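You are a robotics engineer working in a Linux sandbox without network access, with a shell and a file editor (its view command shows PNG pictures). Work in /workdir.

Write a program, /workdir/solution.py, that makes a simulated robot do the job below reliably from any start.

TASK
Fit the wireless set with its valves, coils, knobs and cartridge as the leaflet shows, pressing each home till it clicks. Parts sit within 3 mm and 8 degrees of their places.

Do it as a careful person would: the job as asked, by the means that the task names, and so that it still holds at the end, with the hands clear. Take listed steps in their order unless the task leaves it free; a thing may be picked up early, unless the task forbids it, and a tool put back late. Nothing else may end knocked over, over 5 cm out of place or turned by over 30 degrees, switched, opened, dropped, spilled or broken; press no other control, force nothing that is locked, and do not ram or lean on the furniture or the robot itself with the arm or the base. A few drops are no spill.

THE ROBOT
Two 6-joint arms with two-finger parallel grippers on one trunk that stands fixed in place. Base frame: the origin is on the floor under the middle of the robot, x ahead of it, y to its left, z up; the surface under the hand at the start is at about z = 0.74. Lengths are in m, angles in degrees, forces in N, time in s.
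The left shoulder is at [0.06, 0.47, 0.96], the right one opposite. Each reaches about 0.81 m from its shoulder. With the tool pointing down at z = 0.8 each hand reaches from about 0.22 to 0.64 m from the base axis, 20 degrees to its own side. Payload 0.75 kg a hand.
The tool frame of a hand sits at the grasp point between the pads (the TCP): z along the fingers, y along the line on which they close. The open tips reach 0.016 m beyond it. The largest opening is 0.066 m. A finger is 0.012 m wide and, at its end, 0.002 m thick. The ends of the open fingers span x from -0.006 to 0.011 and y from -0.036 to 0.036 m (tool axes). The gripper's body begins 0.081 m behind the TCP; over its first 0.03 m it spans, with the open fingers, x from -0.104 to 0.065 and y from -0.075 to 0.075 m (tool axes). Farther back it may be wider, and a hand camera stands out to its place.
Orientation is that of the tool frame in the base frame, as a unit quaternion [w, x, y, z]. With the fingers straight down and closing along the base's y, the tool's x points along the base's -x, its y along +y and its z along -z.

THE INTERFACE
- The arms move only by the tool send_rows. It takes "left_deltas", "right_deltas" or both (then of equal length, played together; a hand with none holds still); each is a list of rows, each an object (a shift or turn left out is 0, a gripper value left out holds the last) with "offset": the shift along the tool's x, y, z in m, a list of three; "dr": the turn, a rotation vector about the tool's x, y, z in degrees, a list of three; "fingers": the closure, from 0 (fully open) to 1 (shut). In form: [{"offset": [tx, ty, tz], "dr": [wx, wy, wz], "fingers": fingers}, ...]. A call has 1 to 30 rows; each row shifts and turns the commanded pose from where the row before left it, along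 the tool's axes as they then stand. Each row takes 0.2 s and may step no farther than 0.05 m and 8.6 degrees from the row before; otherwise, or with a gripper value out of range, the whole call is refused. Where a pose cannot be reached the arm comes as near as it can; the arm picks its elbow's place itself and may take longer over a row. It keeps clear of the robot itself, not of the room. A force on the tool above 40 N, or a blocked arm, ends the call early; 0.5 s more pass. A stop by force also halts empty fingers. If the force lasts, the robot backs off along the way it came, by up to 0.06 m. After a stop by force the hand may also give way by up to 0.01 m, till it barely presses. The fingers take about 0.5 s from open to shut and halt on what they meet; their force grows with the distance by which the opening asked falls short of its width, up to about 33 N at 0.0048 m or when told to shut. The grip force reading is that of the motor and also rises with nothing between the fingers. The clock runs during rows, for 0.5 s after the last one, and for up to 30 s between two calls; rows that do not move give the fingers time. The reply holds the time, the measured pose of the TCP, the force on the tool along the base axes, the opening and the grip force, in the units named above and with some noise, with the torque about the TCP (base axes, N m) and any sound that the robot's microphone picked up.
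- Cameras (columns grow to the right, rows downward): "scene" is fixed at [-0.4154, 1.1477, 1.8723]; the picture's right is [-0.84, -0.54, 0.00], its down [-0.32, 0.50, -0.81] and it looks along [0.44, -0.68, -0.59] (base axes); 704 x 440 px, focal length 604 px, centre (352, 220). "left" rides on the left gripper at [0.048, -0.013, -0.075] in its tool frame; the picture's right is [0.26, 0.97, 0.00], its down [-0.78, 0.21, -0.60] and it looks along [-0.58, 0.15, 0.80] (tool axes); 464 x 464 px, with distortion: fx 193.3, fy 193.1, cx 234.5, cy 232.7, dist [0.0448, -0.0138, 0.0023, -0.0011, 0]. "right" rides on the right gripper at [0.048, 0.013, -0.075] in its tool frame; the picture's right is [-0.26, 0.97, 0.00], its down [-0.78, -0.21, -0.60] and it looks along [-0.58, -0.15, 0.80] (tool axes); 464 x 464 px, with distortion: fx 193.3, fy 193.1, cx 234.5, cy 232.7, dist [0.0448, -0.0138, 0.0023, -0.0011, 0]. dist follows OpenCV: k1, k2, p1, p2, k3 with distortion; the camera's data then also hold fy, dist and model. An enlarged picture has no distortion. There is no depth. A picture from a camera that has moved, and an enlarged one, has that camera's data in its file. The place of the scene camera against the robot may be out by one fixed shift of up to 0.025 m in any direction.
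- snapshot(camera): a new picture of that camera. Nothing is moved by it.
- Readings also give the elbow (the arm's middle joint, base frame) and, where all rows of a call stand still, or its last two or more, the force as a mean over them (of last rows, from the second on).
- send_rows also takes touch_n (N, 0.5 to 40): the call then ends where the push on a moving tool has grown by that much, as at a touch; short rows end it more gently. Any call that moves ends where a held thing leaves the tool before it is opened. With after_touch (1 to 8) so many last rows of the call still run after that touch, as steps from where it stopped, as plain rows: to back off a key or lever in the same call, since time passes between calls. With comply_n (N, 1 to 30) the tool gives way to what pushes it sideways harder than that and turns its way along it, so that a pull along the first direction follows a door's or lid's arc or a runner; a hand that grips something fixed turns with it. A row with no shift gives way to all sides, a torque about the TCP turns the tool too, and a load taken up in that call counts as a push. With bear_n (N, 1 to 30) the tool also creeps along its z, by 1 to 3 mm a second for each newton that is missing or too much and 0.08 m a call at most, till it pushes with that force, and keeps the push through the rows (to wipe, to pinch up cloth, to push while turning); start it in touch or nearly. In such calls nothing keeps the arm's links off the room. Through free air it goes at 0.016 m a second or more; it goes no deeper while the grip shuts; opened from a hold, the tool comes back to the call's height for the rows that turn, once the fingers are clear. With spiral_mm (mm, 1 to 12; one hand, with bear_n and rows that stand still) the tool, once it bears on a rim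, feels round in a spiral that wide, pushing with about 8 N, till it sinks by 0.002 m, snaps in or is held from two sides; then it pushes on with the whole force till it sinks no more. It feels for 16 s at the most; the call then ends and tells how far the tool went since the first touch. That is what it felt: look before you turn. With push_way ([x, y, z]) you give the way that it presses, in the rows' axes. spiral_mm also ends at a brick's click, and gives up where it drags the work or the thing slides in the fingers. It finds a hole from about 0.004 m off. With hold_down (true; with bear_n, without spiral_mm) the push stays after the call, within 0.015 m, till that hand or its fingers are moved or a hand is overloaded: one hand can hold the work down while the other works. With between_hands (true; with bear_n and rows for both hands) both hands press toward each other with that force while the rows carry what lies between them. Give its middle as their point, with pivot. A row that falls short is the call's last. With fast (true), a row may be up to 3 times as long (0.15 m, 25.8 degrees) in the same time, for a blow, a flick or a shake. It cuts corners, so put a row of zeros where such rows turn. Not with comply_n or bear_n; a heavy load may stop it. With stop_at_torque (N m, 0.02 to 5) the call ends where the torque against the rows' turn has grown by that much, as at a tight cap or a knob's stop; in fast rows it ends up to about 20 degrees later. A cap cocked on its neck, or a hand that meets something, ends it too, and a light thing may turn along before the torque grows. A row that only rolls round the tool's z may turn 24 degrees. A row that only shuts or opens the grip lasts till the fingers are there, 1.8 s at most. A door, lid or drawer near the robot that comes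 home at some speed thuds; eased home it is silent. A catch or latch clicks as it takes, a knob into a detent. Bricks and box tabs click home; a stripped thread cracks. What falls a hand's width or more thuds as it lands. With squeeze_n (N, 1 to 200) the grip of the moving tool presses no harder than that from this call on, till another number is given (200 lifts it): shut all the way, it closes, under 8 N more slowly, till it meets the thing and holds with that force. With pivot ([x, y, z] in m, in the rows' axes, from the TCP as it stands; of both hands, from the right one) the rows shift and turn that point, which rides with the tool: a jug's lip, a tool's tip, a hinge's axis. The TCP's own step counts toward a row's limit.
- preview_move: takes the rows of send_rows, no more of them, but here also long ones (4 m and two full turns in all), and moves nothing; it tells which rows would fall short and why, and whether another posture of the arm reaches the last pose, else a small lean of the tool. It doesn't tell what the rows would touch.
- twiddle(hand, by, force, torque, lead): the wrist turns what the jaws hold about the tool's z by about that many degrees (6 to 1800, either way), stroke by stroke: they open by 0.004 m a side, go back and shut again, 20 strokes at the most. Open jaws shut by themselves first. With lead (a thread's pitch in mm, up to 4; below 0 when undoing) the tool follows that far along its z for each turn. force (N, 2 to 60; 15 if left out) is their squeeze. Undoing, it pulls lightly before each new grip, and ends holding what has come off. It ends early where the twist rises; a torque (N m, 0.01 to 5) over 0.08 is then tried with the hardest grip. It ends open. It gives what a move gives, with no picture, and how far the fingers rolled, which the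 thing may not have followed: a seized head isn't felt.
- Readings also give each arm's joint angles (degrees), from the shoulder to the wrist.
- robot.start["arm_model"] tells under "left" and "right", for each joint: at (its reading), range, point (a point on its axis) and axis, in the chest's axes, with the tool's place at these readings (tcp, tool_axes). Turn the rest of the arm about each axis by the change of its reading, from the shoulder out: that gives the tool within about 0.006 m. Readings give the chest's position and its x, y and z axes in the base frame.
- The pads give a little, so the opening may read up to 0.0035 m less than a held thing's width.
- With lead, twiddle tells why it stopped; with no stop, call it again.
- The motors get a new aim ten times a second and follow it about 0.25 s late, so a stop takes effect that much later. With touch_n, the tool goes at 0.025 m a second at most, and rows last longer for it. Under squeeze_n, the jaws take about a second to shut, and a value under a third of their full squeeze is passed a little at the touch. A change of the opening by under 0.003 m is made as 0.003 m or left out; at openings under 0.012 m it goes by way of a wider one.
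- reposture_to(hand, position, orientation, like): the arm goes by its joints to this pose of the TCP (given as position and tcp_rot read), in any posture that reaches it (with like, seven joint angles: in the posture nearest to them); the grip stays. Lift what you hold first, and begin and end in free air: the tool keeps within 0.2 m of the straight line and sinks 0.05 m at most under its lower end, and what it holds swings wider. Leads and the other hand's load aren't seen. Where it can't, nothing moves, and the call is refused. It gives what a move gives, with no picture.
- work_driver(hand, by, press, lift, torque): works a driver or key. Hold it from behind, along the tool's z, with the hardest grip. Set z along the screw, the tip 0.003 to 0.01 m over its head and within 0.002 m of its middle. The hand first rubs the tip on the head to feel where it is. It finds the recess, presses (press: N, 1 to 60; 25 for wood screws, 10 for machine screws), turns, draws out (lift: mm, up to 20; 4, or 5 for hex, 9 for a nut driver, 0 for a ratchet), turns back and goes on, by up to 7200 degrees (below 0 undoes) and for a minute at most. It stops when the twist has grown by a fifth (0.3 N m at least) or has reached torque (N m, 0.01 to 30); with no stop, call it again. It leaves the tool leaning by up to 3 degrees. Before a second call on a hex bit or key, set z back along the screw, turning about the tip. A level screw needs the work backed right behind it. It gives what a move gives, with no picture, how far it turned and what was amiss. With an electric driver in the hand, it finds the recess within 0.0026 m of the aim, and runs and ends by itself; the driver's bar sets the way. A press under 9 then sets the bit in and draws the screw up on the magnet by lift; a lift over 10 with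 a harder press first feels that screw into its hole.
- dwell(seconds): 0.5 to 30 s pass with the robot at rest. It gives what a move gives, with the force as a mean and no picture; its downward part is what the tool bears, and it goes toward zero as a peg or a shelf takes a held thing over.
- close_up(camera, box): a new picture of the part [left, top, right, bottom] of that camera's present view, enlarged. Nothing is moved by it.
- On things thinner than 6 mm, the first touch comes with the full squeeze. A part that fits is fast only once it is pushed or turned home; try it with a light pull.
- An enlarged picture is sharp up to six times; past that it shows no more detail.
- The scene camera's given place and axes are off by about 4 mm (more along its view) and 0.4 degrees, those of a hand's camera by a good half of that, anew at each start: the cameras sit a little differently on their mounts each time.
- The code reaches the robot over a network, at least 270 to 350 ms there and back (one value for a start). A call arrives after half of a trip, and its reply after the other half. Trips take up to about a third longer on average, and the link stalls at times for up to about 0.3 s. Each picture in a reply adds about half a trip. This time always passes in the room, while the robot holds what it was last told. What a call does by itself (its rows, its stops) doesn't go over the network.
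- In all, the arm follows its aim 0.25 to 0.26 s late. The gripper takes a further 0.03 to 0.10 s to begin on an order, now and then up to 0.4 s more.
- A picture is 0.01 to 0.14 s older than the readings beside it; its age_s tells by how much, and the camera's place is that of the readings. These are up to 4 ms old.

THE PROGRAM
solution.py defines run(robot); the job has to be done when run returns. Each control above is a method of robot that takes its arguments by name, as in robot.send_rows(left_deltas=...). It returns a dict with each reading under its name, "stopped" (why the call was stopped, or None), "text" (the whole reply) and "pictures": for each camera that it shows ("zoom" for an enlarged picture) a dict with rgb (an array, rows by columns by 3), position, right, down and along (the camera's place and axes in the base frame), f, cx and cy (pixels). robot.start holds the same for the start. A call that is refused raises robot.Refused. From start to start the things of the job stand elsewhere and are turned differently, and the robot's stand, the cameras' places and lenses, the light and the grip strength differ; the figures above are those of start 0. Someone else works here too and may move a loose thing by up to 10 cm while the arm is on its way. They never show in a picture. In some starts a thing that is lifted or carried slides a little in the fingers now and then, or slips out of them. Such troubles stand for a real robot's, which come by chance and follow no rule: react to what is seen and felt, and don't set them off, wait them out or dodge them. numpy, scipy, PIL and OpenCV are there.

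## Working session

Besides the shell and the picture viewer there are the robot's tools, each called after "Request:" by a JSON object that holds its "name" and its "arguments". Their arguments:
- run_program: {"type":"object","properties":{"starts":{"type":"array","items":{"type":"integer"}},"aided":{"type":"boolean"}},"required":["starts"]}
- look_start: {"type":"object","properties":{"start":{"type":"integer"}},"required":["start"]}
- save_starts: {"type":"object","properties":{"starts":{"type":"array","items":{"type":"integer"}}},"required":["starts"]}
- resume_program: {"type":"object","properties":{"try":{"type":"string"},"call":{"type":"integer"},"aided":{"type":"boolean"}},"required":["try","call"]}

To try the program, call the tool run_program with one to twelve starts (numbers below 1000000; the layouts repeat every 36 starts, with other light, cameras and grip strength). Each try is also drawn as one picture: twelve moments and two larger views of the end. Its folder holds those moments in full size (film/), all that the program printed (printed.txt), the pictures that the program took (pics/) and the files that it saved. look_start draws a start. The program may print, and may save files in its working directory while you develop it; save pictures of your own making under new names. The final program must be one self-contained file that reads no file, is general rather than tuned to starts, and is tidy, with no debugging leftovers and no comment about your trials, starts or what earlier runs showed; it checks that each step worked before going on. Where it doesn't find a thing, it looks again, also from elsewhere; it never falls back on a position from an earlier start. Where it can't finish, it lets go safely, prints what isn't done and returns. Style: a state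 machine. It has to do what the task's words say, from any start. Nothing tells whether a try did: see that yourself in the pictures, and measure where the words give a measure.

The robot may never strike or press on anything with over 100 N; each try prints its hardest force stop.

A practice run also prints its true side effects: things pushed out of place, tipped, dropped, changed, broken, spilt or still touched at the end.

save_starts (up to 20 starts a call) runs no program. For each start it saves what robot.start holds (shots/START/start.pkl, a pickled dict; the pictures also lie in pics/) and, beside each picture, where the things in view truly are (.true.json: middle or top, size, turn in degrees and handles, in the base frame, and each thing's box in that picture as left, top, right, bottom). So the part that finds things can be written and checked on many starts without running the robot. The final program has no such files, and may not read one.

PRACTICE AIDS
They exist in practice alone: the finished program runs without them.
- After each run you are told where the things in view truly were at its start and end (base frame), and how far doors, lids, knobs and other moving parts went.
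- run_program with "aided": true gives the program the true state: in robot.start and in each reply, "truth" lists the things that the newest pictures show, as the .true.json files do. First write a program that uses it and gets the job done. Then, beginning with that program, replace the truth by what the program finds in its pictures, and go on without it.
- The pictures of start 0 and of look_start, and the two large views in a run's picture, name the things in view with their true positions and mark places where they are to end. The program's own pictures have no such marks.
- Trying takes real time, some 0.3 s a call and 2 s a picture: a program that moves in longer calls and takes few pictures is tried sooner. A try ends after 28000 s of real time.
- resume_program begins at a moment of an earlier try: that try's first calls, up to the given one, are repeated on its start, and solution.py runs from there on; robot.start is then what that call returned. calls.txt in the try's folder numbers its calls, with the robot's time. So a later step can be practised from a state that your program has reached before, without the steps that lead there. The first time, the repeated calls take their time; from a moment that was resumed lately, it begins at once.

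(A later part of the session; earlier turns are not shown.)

```bash
cd /workdir && ls -la . src && cat src/a_geom.py
```

```text
.:
total 240588
drwxr-xr-x  8 agent agent     4096 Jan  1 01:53 .
drwxr-xr-x 22 root  root      4096 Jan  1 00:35 ..
-rw-r--r--  1 agent agent     2104 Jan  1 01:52 armcal.py
-rw-r--r--  1 agent agent     1898 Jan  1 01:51 ba.py
-rw-r--r--  1 agent agent 82090277 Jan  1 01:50 cal.pkl
-rw-r--r--  1 agent agent 82090277 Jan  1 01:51 cal2.pkl
-rw-r--r--  1 agent agent 82090308 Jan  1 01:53 cal3.pkl
-rw-r--r--  1 agent agent     1343 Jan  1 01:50 devlib.py
-rw-r--r--  1 agent agent     2164 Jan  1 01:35 lay.py
-rw-r--r--  1 agent agent      657 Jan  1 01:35 mont.py
-rw-r--r--  1 agent agent      541 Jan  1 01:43 ortho.py
drwxr-xr-x  2 agent agent     4096 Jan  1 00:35 pics
drwxr-xr-x  9 agent agent     4096 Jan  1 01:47 runs
-rw-r--r--  1 agent agent     1992 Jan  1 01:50 setcal.py
-rw-r--r--  1 agent agent     1376 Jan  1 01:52 setcal2.py
drwxr-xr-x 38 agent agent     4096 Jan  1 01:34 shots
-rw-r--r--  1 agent agent    11322 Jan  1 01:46 solution.py
drwxr-xr-x  2 agent agent     4096 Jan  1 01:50 src
drwxr-xr-x  3 agent agent     4096 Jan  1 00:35 start0
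-rw-r--r--  1 agent agent     1248 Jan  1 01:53 t.py
drwxr-xr-x  2 agent agent     4096 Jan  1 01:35 v

src:
total 56
drwxr-xr-x 2 agent agent  4096 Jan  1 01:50 .
drwxr-xr-x 8 agent agent  4096 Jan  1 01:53 ..
-rw-r--r-- 1 agent agent  4030 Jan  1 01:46 a_geom.py
-rw-r--r-- 1 agent agent 12622 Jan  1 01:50 b_shapes.py
-rw-r--r-- 1 agent agent  3034 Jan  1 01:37 dev0.py
-rw-r--r-- 1 agent agent  1163 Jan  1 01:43 dev1.py
-rw-r--r-- 1 agent agent   711 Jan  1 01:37 e1.py
-rw-r--r-- 1 agent agent  1967 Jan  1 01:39 e2.py
-rw-r--r-- 1 agent agent   461 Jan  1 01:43 e3.py
-rw-r--r-- 1 agent agent  1502 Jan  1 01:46 e4.py
-rw-r--r-- 1 agent agent  1593 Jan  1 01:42 kin.py
import cv2
import numpy as np
from scipy import ndimage
from scipy.optimize import least_squares
from scipy.spatial import ConvexHull
from scipy.spatial.transform import Rotation

MM = 0.001
DEG = np.pi / 180
TABLE_Z = 0.74
UP = np.array([0.0, 0.0, 1.0])


# ---------------------------------------------------------------- poses

def rot(axis, angle):
    """Turn(s) about the x, y or z axis (0, 1, 2)."""
    angle = np.asarray(angle, float)
    i, j = (axis + 1) % 3, (axis + 2) % 3
    R = np.zeros(angle.shape + (3, 3))
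    R[..., axis, axis] = 1
    R[..., i, i] = R[..., j, j] = np.cos(angle)
    R[..., j, i] = np.sin(angle)
    R[..., i, j] = -np.sin(angle)
    return R


def pose(R=np.eye(3), p=(0, 0, 0)):
    R, p = np.asarray(R, float), np.asarray(p, float)
    T = np.zeros(np.broadcast_shapes(R.shape[:-2], p.shape[:-1]) + (4, 4))
    T[..., :3, :3], T[..., :3, 3], T[..., 3, 3] = R, p, 1
    return T


def shift(x=0.0, y=0.0, z=0.0):
    return pose(p=(x, y, z))


def moved(T, by):
    """The pose shifted along the axes it is given in."""
    return pose(T[..., :3, :3], T[..., :3, 3] + by)


def inverse(T):
    R = np.swapaxes(T[..., :3, :3], -1, -2)
    return pose(R, -(R @ T[..., :3, 3:])[..., 0])


def apply(T, points):
    return np.asarray(points, float) @ np.swapaxes(T[..., :3, :3], -1, -2) + (
        T[..., None, :3, 3] if np.ndim(points) > 1 else T[..., :3, 3])


def from_step(step):
    """Pose from six numbers: a shift and a rotation vector."""
    return pose(Rotation.from_rotvec(step[..., 3:]).as_matrix(), step[..., :3])


def to_step(T):
    return np.concatenate([T[..., :3, 3], Rotation.from_matrix(T[..., :3, :3]).as_rotvec()], -1)


def between(A, B, parts):
    """Poses on the straight way from A to B, at the given fractions."""
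    return A @ from_step(np.outer(parts, to_step(inverse(A) @ B)))


def norm(v):
    return np.linalg.norm(v, axis=-1)


def unit(v):
    return v / np.maximum(norm(v), 1e-12)[..., None]


def heading(v):
    return np.arctan2(v[..., 1], v[..., 0])


def wrap(angle, period=2 * np.pi):
    return (angle + period / 2) % period - period / 2


# ---------------------------------------------------------------- kinematics

UPPER_ARM = np.array([0.05955, 0.0, 0.3])
FOREARM, HAND = 0.3, 0.1997
LINK_TO_TOOL = np.array([[0.0, 0, 1], [0, 1, 0], [-1, 0, 0]])
Q_LOW = np.array([-150, -95, 24, -168, 12, -168]) * DEG
Q_HIGH = np.array([150, 67, 170, 168, 118, 168]) * DEG


def links(shoulder, q):
    """Tool pose, elbow, wrist and the six joint axes for joint angles q."""
    R, axes = np.eye(3), []
    for n, (axis, zero) in enumerate(zip((2, 1, 1, 0, 1, 0), (0, 0, -np.pi / 2, 0, 0, 0))):
        R = R @ rot(axis, q[..., n] + zero)
        axes.append(R[..., axis])
        if n == 1:
            elbow = shoulder + R @ UPPER_ARM
    wrist = elbow + FOREARM * axes[3]
    return pose(R @ LINK_TO_TOOL, wrist + HAND * axes[5]), elbow, wrist, np.stack(axes, -2)


def forward(shoulder, q):
    return links(shoulder, q)[0]


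def solve(shoulder, T):
    """Joint angles (elbow up, wrist bent forward) for tool poses; NaN where out of reach."""
    w = T[..., :3, 3] - HAND * T[..., :3, 2] - shoulder
    upper, kink = norm(UPPER_ARM), np.arctan2(UPPER_ARM[0], UPPER_ARM[2])
    with np.errstate(invalid="ignore"):
        bend = np.arccos((norm(w) ** 2 - upper ** 2 - FOREARM ** 2) / (2 * upper * FOREARM))
    q0, q2 = heading(w), bend + kink
    q1 = (np.arctan2(norm(w[..., :2]), w[..., 2]) - kink
          - np.arctan2(FOREARM * np.sin(bend), upper + FOREARM * np.cos(bend)))
    M = np.swapaxes(rot(2, q0) @ rot(1, q1 + q2 - np.pi / 2), -1, -2) @ T[..., :3, :3] @ LINK_TO_TOOL.T
    return np.stack([q0, q1, q2, np.arctan2(M[..., 1, 0], -M[..., 2, 0]),
                     np.arccos(np.clip(M[..., 0, 0], -1, 1)), np.arctan2(M[..., 0, 1], M[..., 0, 2])], -1)


def joint_margin(q):
    """Angle to the nearest joint limit; negative beyond a limit or out of reach."""
    return np.nan_to_num(np.minimum(q - Q_LOW, Q_HIGH - q).min(-1), nan=-1.0)
```

```bash
cd /workdir && cat src/b_shapes.py && cat src/dev0.py src/dev1.py src/kin.py
```

```text
# ---------------------------------------------------------------- shapes and their outlines

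def tone(rgb):
    """Colours on a log scale, where light and colour cast only add a constant."""
    return np.log(np.asarray(rgb, np.float32) + 12)


WOOD, PANEL, CASE = tone((170, 122, 72)), tone((78, 76, 70)), tone((90, 52, 34))
IVORY, HOLE, BLACK = tone((220, 214, 192)), tone((30, 27, 22)), tone((50, 48, 45))
RED, GREEN, YELLOW = tone((180, 55, 55)), tone((66, 120, 66)), tone((190, 140, 38))
BRASS, STEEL = tone((185, 145, 48)), tone((135, 130, 120))
BAKELITE, GLASS = tone((92, 52, 40)), tone((112, 102, 86))


def box(x, y, z):
    return np.array([(a, b, c) for a in x for b in y for c in z], float)


def lathe(profile, at=(0, 0), sides=24, axis=2):
    """Points of a turned solid; the profile lists (radius, height)."""
    a = (np.arange(sides) + 0.5) * 2 * np.pi / sides
    points = np.concatenate([np.stack([at[0] + r * np.cos(a), at[1] + r * np.sin(a), 0 * a + h], 1)
                             for r, h in profile])
    return np.roll(points, axis + 1, 1)


def decal(outline, z):
    return np.array([(x, y, z + dz) for x, y in outline for dz in (0.0, 0.03)])


def dot(at, radius, z):
    return lathe([(radius, z), (radius, z + 0.03)], at, 16)


class Shape:
    """A rigid thing made of convex solids, each given as (points in mm, colour, weight of its outline)."""

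    def __init__(self, solids):
        planes, rows = [], []
        for index, (points, _, weight) in enumerate(solids):
            points = np.asarray(points, float) * MM
            hull = ConvexHull(points)
            planes.append(np.unique(hull.equations.round(7), axis=0))
            pitch = np.clip(norm(np.ptp(points, axis=0)) / 30, 0.6 * MM, 4 * MM)
            for face, corners in enumerate(hull.simplices if weight else []):
                for k, other in enumerate(hull.neighbors[face]):
                    n1, n2 = hull.equations[face, :3], hull.equations[other, :3]
                    a, b = points[np.delete(corners, k)]
                    length = norm(b - a)
                    if other > face and n1 @ n2 < 0.9999 and length > 0.1 * MM:
                        count = int(np.ceil(length / pitch))
                        rows += [np.r_[a + (b - a) * (i + 0.5) / count, (b - a) / count, n1, n2, index, weight]
                                 for i in range(count)]
        self.planes = np.concatenate(planes).astype(np.float32)
        self.first_plane = np.cumsum([0] + [len(p) for p in planes[:-1]])
        self.colours = np.array([colour for _, colour, _ in solids])
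        self.corners = np.concatenate([points for points, _, _ in solids]) * MM
        rows = np.array(rows).reshape(-1, 14)
        self.points, self.spans, self.face_a, self.face_b = np.split(rows[:, :12], 4, 1)
        self.owner, self.weights = rows[:, 12].astype(int), rows[:, 13]

    def outline(self, eye):
        """Which edge samples lie on the silhouette of their solid."""
        sight = eye - self.points
        return np.flatnonzero(np.sum(sight * self.face_a, 1) * np.sum(sight * self.face_b, 1) < 0)

    def first_hit(self, eye, targets):
        """For rays from eye: the fraction of the way to each target where they meet a solid, and its colour."""
        outside = (self.planes[:, :3] @ eye + self.planes[:, 3]).astype(np.float32)
        slope = (targets - eye).astype(np.float32) @ self.planes[:, :3].T
        slope[np.abs(slope) < 1e-9] = 1e-9
        t = -outside / slope
        enter = np.maximum.reduceat(np.where(slope < 0, t, 0), self.first_plane, 1)
        leave = np.minimum.reduceat(np.where(slope > 0, t, np.inf), self.first_plane, 1)
        enter[enter >= leave] = np.inf
        return enter.min(1), self.colours[enter.argmin(1)]


class View:
    """A picture without distortion and the pose T of its camera (x right, y down, z ahead)."""

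    def __init__(self, picture):
        self.rgb = np.asarray(picture["rgb"])
        self.f, self.centre = picture["f"], np.array([picture["cx"], picture["cy"]]) - 0.5
        axes = np.array([picture["right"], picture["down"], picture["along"]]).T
        self.T = pose(Rotation.from_matrix(axes).as_matrix(), picture["position"])
        self.size = np.array(self.rgb.shape[1::-1])
        self.layers = {}

    def tones(self, blur):
        if blur not in self.layers:
            self.layers[blur] = tone(cv2.GaussianBlur(self.rgb.astype(np.float32), (0, 0), blur))
        return self.layers[blur]

    def pixels(self, points):
        """Pixels of points in the camera's frame."""
        return self.centre + self.f * points[..., :2] / np.maximum(points[..., 2:], 1e-3)

    def project(self, points):
        return self.pixels(apply(inverse(self.T), points))

    def rays(self, pixels):
        flat = (np.asarray(pixels, float) - self.centre) / self.f
        return np.concatenate([flat, np.ones(flat.shape[:-1] + (1,))], -1) @ self.T[:3, :3].T

    def on_plane(self, pixels, z):
        rays = self.rays(pixels)
        return self.T[:3, 3] + rays * ((z - self.T[2, 3]) / np.minimum(rays[..., 2], -1e-6))[..., None]

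    def holds(self, pixels, border=0):
        return np.all((pixels >= border) & (pixels <= self.size - 1 - border), -1)

    def sample(self, pixels, blur):
        grid = pixels.reshape(len(pixels), -1, 2).astype(np.float32)
        values = cv2.remap(self.tones(blur), grid, None, cv2.INTER_LINEAR, borderMode=cv2.BORDER_REPLICATE)
        return values.reshape(pixels.shape[:-1] + (3,))


class Edges:
    """The outline of a shape as a view should show it, with the contrast expected across each sample."""

    def __init__(self, view, shape, T, others=(), ground=WOOD, spacing=2.5):
        to_camera = inverse(view.T) @ T
        eye = inverse(to_camera)[:3, 3]
        keep = shape.outline(eye)
        seen = apply(to_camera, shape.points[keep])
        keep = keep[(seen[:, 2] > 0.02) & view.holds(view.pixels(seen), 3)]
        points, spans = shape.points[keep], shape.spans[keep]
        length = norm(view.pixels(apply(to_camera, points + spans / 2))
                      - view.pixels(apply(to_camera, points - spans / 2)))
        spaced = np.diff(np.floor(np.cumsum(np.minimum(length / spacing, 1))), prepend=0) > 0
        keep, points, spans = keep[spaced], points[spaced], spans[spaced]
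        out = unit(np.cross(points - eye, spans))
        out *= np.sign(np.sum(out * (shape.face_a[keep] + shape.face_b[keep]), 1))[:, None]
        beside = apply(T, points + out * (1.5 * norm(points - eye) / view.f)[:, None])
        depth, behind = np.full(len(keep), np.inf), np.tile(ground, (len(keep), 1))
        for other, where in [(shape, T), *others] if len(keep) else []:
            back = inverse(where)
            hit, colour = other.first_hit(apply(back, view.T[:3, 3]), apply(back, beside))
            behind[hit < depth], depth = colour[hit < depth], np.minimum(hit, depth)
        contrast = shape.colours[shape.owner[keep]] - behind
        light = contrast.mean(1, keepdims=True)
        probe = contrast - light + 0.12 * light
        strength = np.sum(probe * contrast, 1)
        good = (depth > 1 - 8 / view.f) & (strength > 0.03)
        self.view, self.points, self.owner = view, points[good], shape.owner[keep][good]
        self.probe = (probe / np.maximum(strength, 0.03)[:, None])[good].astype(np.float32)
        self.weights = (shape.weights[keep] * np.clip(length[spaced] / spacing, 1, 3))[good]
        here = self.pixels(T)
        self.along = unit(view.pixels(apply(to_camera, self.points + 0.1 * spans[good])) - here)
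        self.normals = self.along[:, ::-1] * (1, -1)
        outward = view.pixels(apply(to_camera, self.points + 1e-4 * out[good])) - here
        self.normals *= np.sign(np.sum(self.normals * outward, 1))[:, None]

    def pixels(self, T):
        return self.view.pixels(apply(inverse(self.view.T) @ T, self.points))

    def agreement(self, pixels, blur):
        """How much of the expected contrast is there (0 to 1), for sets of pixels of the samples."""
        reach = 1.5 * blur * self.normals
        step = self.view.sample(pixels - reach, blur) - self.view.sample(pixels + reach, blur)
        return np.clip(np.sum(step * self.probe, -1) / 0.6, -0.3, 1)

    def search(self, T, reach):
        """The best edge within reach (pixels) across each sample, and how sure it is."""
        blur = 0.7 if reach < 7 else 1.4
        offsets = np.arange(-reach - 2 * blur, reach + 2.1 * blur, blur)
        start = self.pixels(T)
        grid = start[:, None] + offsets[None, :, None] * self.normals[:, None]
        colours = sum(self.view.sample(grid + side * self.along[:, None], blur) for side in (-1.2, 0, 1.2)) / 3
        level = np.einsum("nkc,nc->nk", colours, self.probe)
        fall = (level[:, :-2] - level[:, 2:]) * 1.6
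        peak = (fall[:, 1:-1] >= fall[:, :-2]) & (fall[:, 1:-1] >= fall[:, 2:])
        merit = np.minimum(fall[:, 1:-1], 1) * peak * np.exp(-0.5 * (offsets[2:-2] / (0.8 * reach)) ** 2)
        best, rows = merit.argmax(1) + 1, np.arange(len(start))
        a, b, c = fall[rows, best - 1], fall[rows, best], fall[rows, best + 1]
        offset = offsets[best + 1] + blur * np.clip(0.5 * (a - c) / np.minimum(a - 2 * b + c, -1e-6), -1, 1)
        sure = np.clip((b - 0.12) / 0.3, 0, 1) * peak[rows, best - 1]
        return start + offset[:, None] * self.normals, sure


class Fit:
    """A shape's pose, fitted to its outline in views. spread is the doubt of the guess along and about its axes."""

    def __init__(self, views, shape, guess, spread, others=(), ground=WOOD, reach=4 * MM, start=None):
        self.T, prior = guess if start is None else start, np.diag(1 / np.asarray(spread, float) ** 2)
        self.count, self.support, self.doubt, self.edges = 0, 0.0, np.asarray(spread, float), []
        for narrowing in (1, 0.6, 0.3, 0.15, 0):
            self.edges = [e for e in (Edges(v, shape, self.T, others, ground) for v in views) if len(e.points) > 3]
            if not self.edges:
                return
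            reaches = [max(2.5, narrowing * reach * e.view.f / np.median(norm(apply(self.T, e.points) - e.view.T[:3, 3])))
                       for e in self.edges]
            found = [e.search(self.T, r) for e, r in zip(self.edges, reaches)]
            sure, weights = np.concatenate([s for _, s in found]), np.concatenate([e.weights for e in self.edges])
            scale = np.concatenate([np.full(len(e.points), r) for e, r in zip(self.edges, reaches)])
            for tight in (0.6, 0.35, 0.2, 0.2):
                trials = self.T @ from_step(np.vstack([np.zeros(6), 1e-5 * np.eye(6)]))
                misses = np.concatenate([np.sum((e.pixels(trials) - at) * e.normals, -1)
                                         for e, (at, _) in zip(self.edges, found)], 1)
                miss, slope = misses[0], (misses[1:] - misses[0]) / 1e-5
                width = np.maximum(0.7, tight * scale)
                trust = sure * weights / (1 + (miss / width) ** 2) ** 2 / (3 * width) ** 2
                stiffness = (slope * trust) @ slope.T + prior
                pull = (slope * trust) @ miss + prior @ to_step(inverse(guess) @ self.T)
                self.T = self.T @ from_step(-np.linalg.solve(stiffness, pull))
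        self.met = (sure > 0.3) & (np.abs(miss) < 1.5)
        self.owner = np.concatenate([e.owner for e in self.edges])
        self.count, self.support = int(self.met.sum()), float(np.average(self.met, weights=weights))
        self.doubt = np.sqrt(np.diag(np.linalg.inv(stiffness)))

    def support_of(self, solids):
        """The share of these solids' outline that was found, and how many samples of it were in view."""
        chosen = np.isin(self.owner, solids) if self.edges else np.zeros(0, bool)
        return (float(self.met[chosen].mean()) if chosen.any() else 0.0), int(chosen.sum())


def slide_onto(view, shape, T, reach, others=(), ground=WOOD):
    """The pose, shifted across the view by up to reach, at which the outline agrees best; and that agreement."""
    edges = Edges(view, shape, T, others, ground, spacing=5)
    if len(edges.points) < 8:
        return T, 0.0
    depth = np.median(apply(inverse(view.T) @ T, edges.points)[:, 2])
    blur = float(np.clip(np.round(reach * view.f / depth / 9), 1, 6))
    steps = np.arange(-reach, reach + 1e-9, 1.4 * blur * depth / view.f)
    shifts = np.stack(np.meshgrid(steps, steps), -1).reshape(-1, 2) @ view.T[:3, :2].T
    scores = np.average(edges.agreement(edges.pixels(moved(T, shifts)), blur), 1, edges.weights)
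    return moved(T, shifts[scores.argmax()]), float(scores.max())

import numpy as np, pickle, os, sys, time
from scipy.spatial.transform import Rotation as Rot
def quat2R(q): return Rot.from_quat([q[1],q[2],q[3],q[0]]).as_matrix()
def mk(R,p):
    T=np.eye(4);T[:3,:3]=R;T[:3,3]=p;return T
def inv(T): return mk(T[:3,:3].T,-T[:3,:3].T@T[:3,3])
def rv(v): return Rot.from_rotvec(np.radians(v)).as_matrix()
DOWN=np.diag([-1.,1,-1])
LOG=[]
class Arm:
    def __init__(s,robot,side):
        s.r=robot;s.side=side;s.last=robot.start;s.cmd=s.pose()
    def pose(s): return mk(quat2R(s.last[s.side+'_tcp_rot']),s.last[s.side+'_position'])
    def rows(s,T,step=0.03,ang=7):
        d=inv(s.cmd)@T; w=Rot.from_matrix(d[:3,:3]).as_rotvec()
        n=max(1,int(np.ceil(max(np.linalg.norm(d[:3,3])/step,np.degrees(np.linalg.norm(w))/ang))))
        out=[];prev=np.eye(4)
        for i in range(1,n+1):
            c=mk(Rot.from_rotvec(w*i/n).as_matrix(),d[:3,3]*i/n); e=inv(prev)@c;prev=c
            out.append({'offset':e[:3,3].tolist(),'dr':np.degrees(Rot.from_matrix(e[:3,:3]).as_rotvec()).tolist()})
        return out
    def send(s,rows,**k):
        s.last=s.r.send_rows(**{s.side+'_deltas':rows},**k)
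        LOG.append(dict(kind='move',side=s.side,cmd=s.cmd.copy(),rows=rows,k=k,r={a:b for a,b in s.last.items() if a!='pictures'}))
        return s.last
    def go(s,T,step=0.03,ang=7,still=0,quiet=False,**k):
        rows=s.rows(T,step,ang)+[{}]*still; s.cmd=T.copy()
        for i in range(0,len(rows),30):
            r=s.send(rows[i:i+30],**k)
            if r['stopped']: print('STOP',r['stopped']);break
        if not quiet: s.show()
        return r
    def show(s):
        P=s.pose();r=s.last
        print(s.side,r['time'],'cmd',np.round(s.cmd[:3,3],4),'err mm',np.round((P[:3,3]-s.cmd[:3,3])*1e3,1),'deg',np.round(np.degrees(Rot.from_matrix(P[:3,:3]@s.cmd[:3,:3].T).as_rotvec()),2),'q',r[s.side+'_joint angles'],'F',r[s.side+'_wrist_force'],'w',r[s.side+'_width'])
    def grip(s,f,**k):
        r=s.send([{'fingers':f}],**k);s.show();return r
    def look(s,pts=None,half=None,tag=''):
        if pts is None: r=s.r.snapshot(camera=s.side);p=r['pictures'][s.side]
        else: r=s.r.close_up(camera=s.side,box=pts);p=r['pictures']['zoom']
        LOG.append(dict(kind='pic',side=s.side,tag=tag,pic=p,truth=r.get('truth'),r={a:b for a,b in s.last.items() if a!='pictures'}))
        return p
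def aim(cam_side,pos,target,up=(0,0,1)):
    """tool pose that puts the hand camera at pos looking at target, tool x toward `up` side"""
    sg=-1 if cam_side=='left' else 1
    C=np.array([[-sg*.2588,.9659,0],[-.7762,-sg*.208,-.5953],[-.575,-sg*.154,.8035]]).T
    z=np.array(target,float)-pos;z/=np.linalg.norm(z)
    y=-(np.array(up,float)-z*(z@up));y/=np.linalg.norm(y);x=np.cross(y,z)
    u,_,vt=np.linalg.svd(C);C=u@vt
    return mk(np.array([x,y,z]).T,pos)@inv(mk(C,[.048,sg*.013,-.075]))
def proj(p,X):
    d=np.array(X)-p['position'];z=d@p['along']
    return np.array([p['cx']+p['f']*(d@p['right'])/z,p['cy']+p['f']*(d@p['down'])/z])
def save(): pickle.dump(LOG,open('log.pkl','wb'))
def jgo(A,q,quiet=True,**k):
    q0=ik(A.side,A.cmd);n=1
    while True:
        Ts=fk(A.side,q0+np.linspace(0,1,n+1)[:,None]*(q-q0));Ts[0]=A.cmd
        D=[inv(a)@b for a,b in zip(Ts[:-1],Ts[1:])]
        rows=[{'offset':d[:3,3].tolist(),'dr':np.degrees(Rot.from_matrix(d[:3,:3]).as_rotvec()).tolist()} for d in D]
        if max(np.linalg.norm(r['offset']) for r in rows)<.035 and max(np.linalg.norm(r['dr']) for r in rows)<8 and np.abs(q-q0).max()/n<.15:break
        n+=1
    A.cmd=Ts[-1]
    for i in range(0,n,30):
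        r=A.send(rows[i:i+30],**k)
        if r['stopped'] or 'out of reach' in r['text']: print(r['text']);raise RuntimeError('short')
    if not quiet:A.show()
def tgo(A,T,**k):
    q=ik(A.side,T);print(np.degrees(q).round())
    assert np.isfinite(q).all();jgo(A,q,**k)
def scene(robot,A,X,size,tag):
    p=robot.start['pictures']['scene'];u=proj(p,X);h=p['f']*size/2/((np.array(X)-p['position'])@p['along'])
    z=robot.close_up(camera='scene',box=[int(u[0]-h*1.6),int(u[1]-h),int(u[0]+h*1.6),int(u[1]+h)])['pictures']['zoom']
    LOG.append(dict(kind='pic',side='scene',tag=tag,pic=z,r={a:b for a,b in A.last.items() if a!='pictures'}))
import numpy as np
from scipy.spatial.transform import Rotation
def rot(axis, a):
    a=np.asarray(a,float); c,s=np.cos(a),np.sin(a); R=np.zeros(a.shape+(3,3)); i,j=(axis+1)%3,(axis+2)%3
    R[...,axis,axis]=1;R[...,i,i]=c;R[...,j,j]=c;R[...,i,j]=-s;R[...,j,i]=s
    return R
UPPER=np.array([0.05955,0,0.3]);FORE=0.3;HAND=0.1997
L2T=np.array([[0,0,1.],[0,1,0],[-1,0,0]])
SH={'left':np.array([.06,.47,.96]),'right':np.array([.06,-.47,.96])}
SG={'left':np.array([-1,1,1,-1,1,-1.]),'right':np.ones(6)}
def q6(side,r): return np.radians(np.delete(np.array(r[side+'_joint angles']),2))*SG[side]
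def fk(side,q,full=False):
    R0=rot(2,q[...,0]);R1=R0@rot(1,q[...,1]);e=SH[side]+R1@UPPER
    R2=R1@rot(1,q[...,2]-np.pi/2);w=e+R2[...,:,0]*FORE
    R3=R2@rot(0,q[...,3]);R4=R3@rot(1,q[...,4]);R5=R4@rot(0,q[...,5])
    T=np.zeros(q.shape[:-1]+(4,4));T[...,:3,:3]=R5@L2T;T[...,:3,3]=w+R5[...,:,0]*HAND;T[...,3,3]=1
    if full: return T,e,w,(R0,R1,R2,R3,R4,R5)
    return T
def ik(side,T):
    w=T[...,:3,3]-T[...,:3,2]*HAND-SH[side];L=np.linalg.norm(UPPER);o=np.arctan2(UPPER[0],UPPER[2])
    q0=np.arctan2(w[...,1],w[...,0]);r=np.hypot(w[...,0],w[...,1]);d=np.hypot(r,w[...,2])
    with np.errstate(invalid='ignore'):
        bend=np.arccos((d*d-L*L-FORE**2)/(2*L*FORE))
    q1=np.arctan2(r,w[...,2])-np.arctan2(FORE*np.sin(bend),L+FORE*np.cos(bend))-o;q2=bend+o
    M=np.swapaxes(rot(2,q0)@rot(1,q1+q2-np.pi/2),-1,-2)@T[...,:3,:3]@L2T.T
    q4=np.arccos(np.clip(M[...,0,0],-1,1));q3=np.arctan2(M[...,1,0],-M[...,2,0]);q5=np.arctan2(M[...,0,1],M[...,0,2])
    return np.stack([q0,q1,q2,q3,q4,q5],-1)
```

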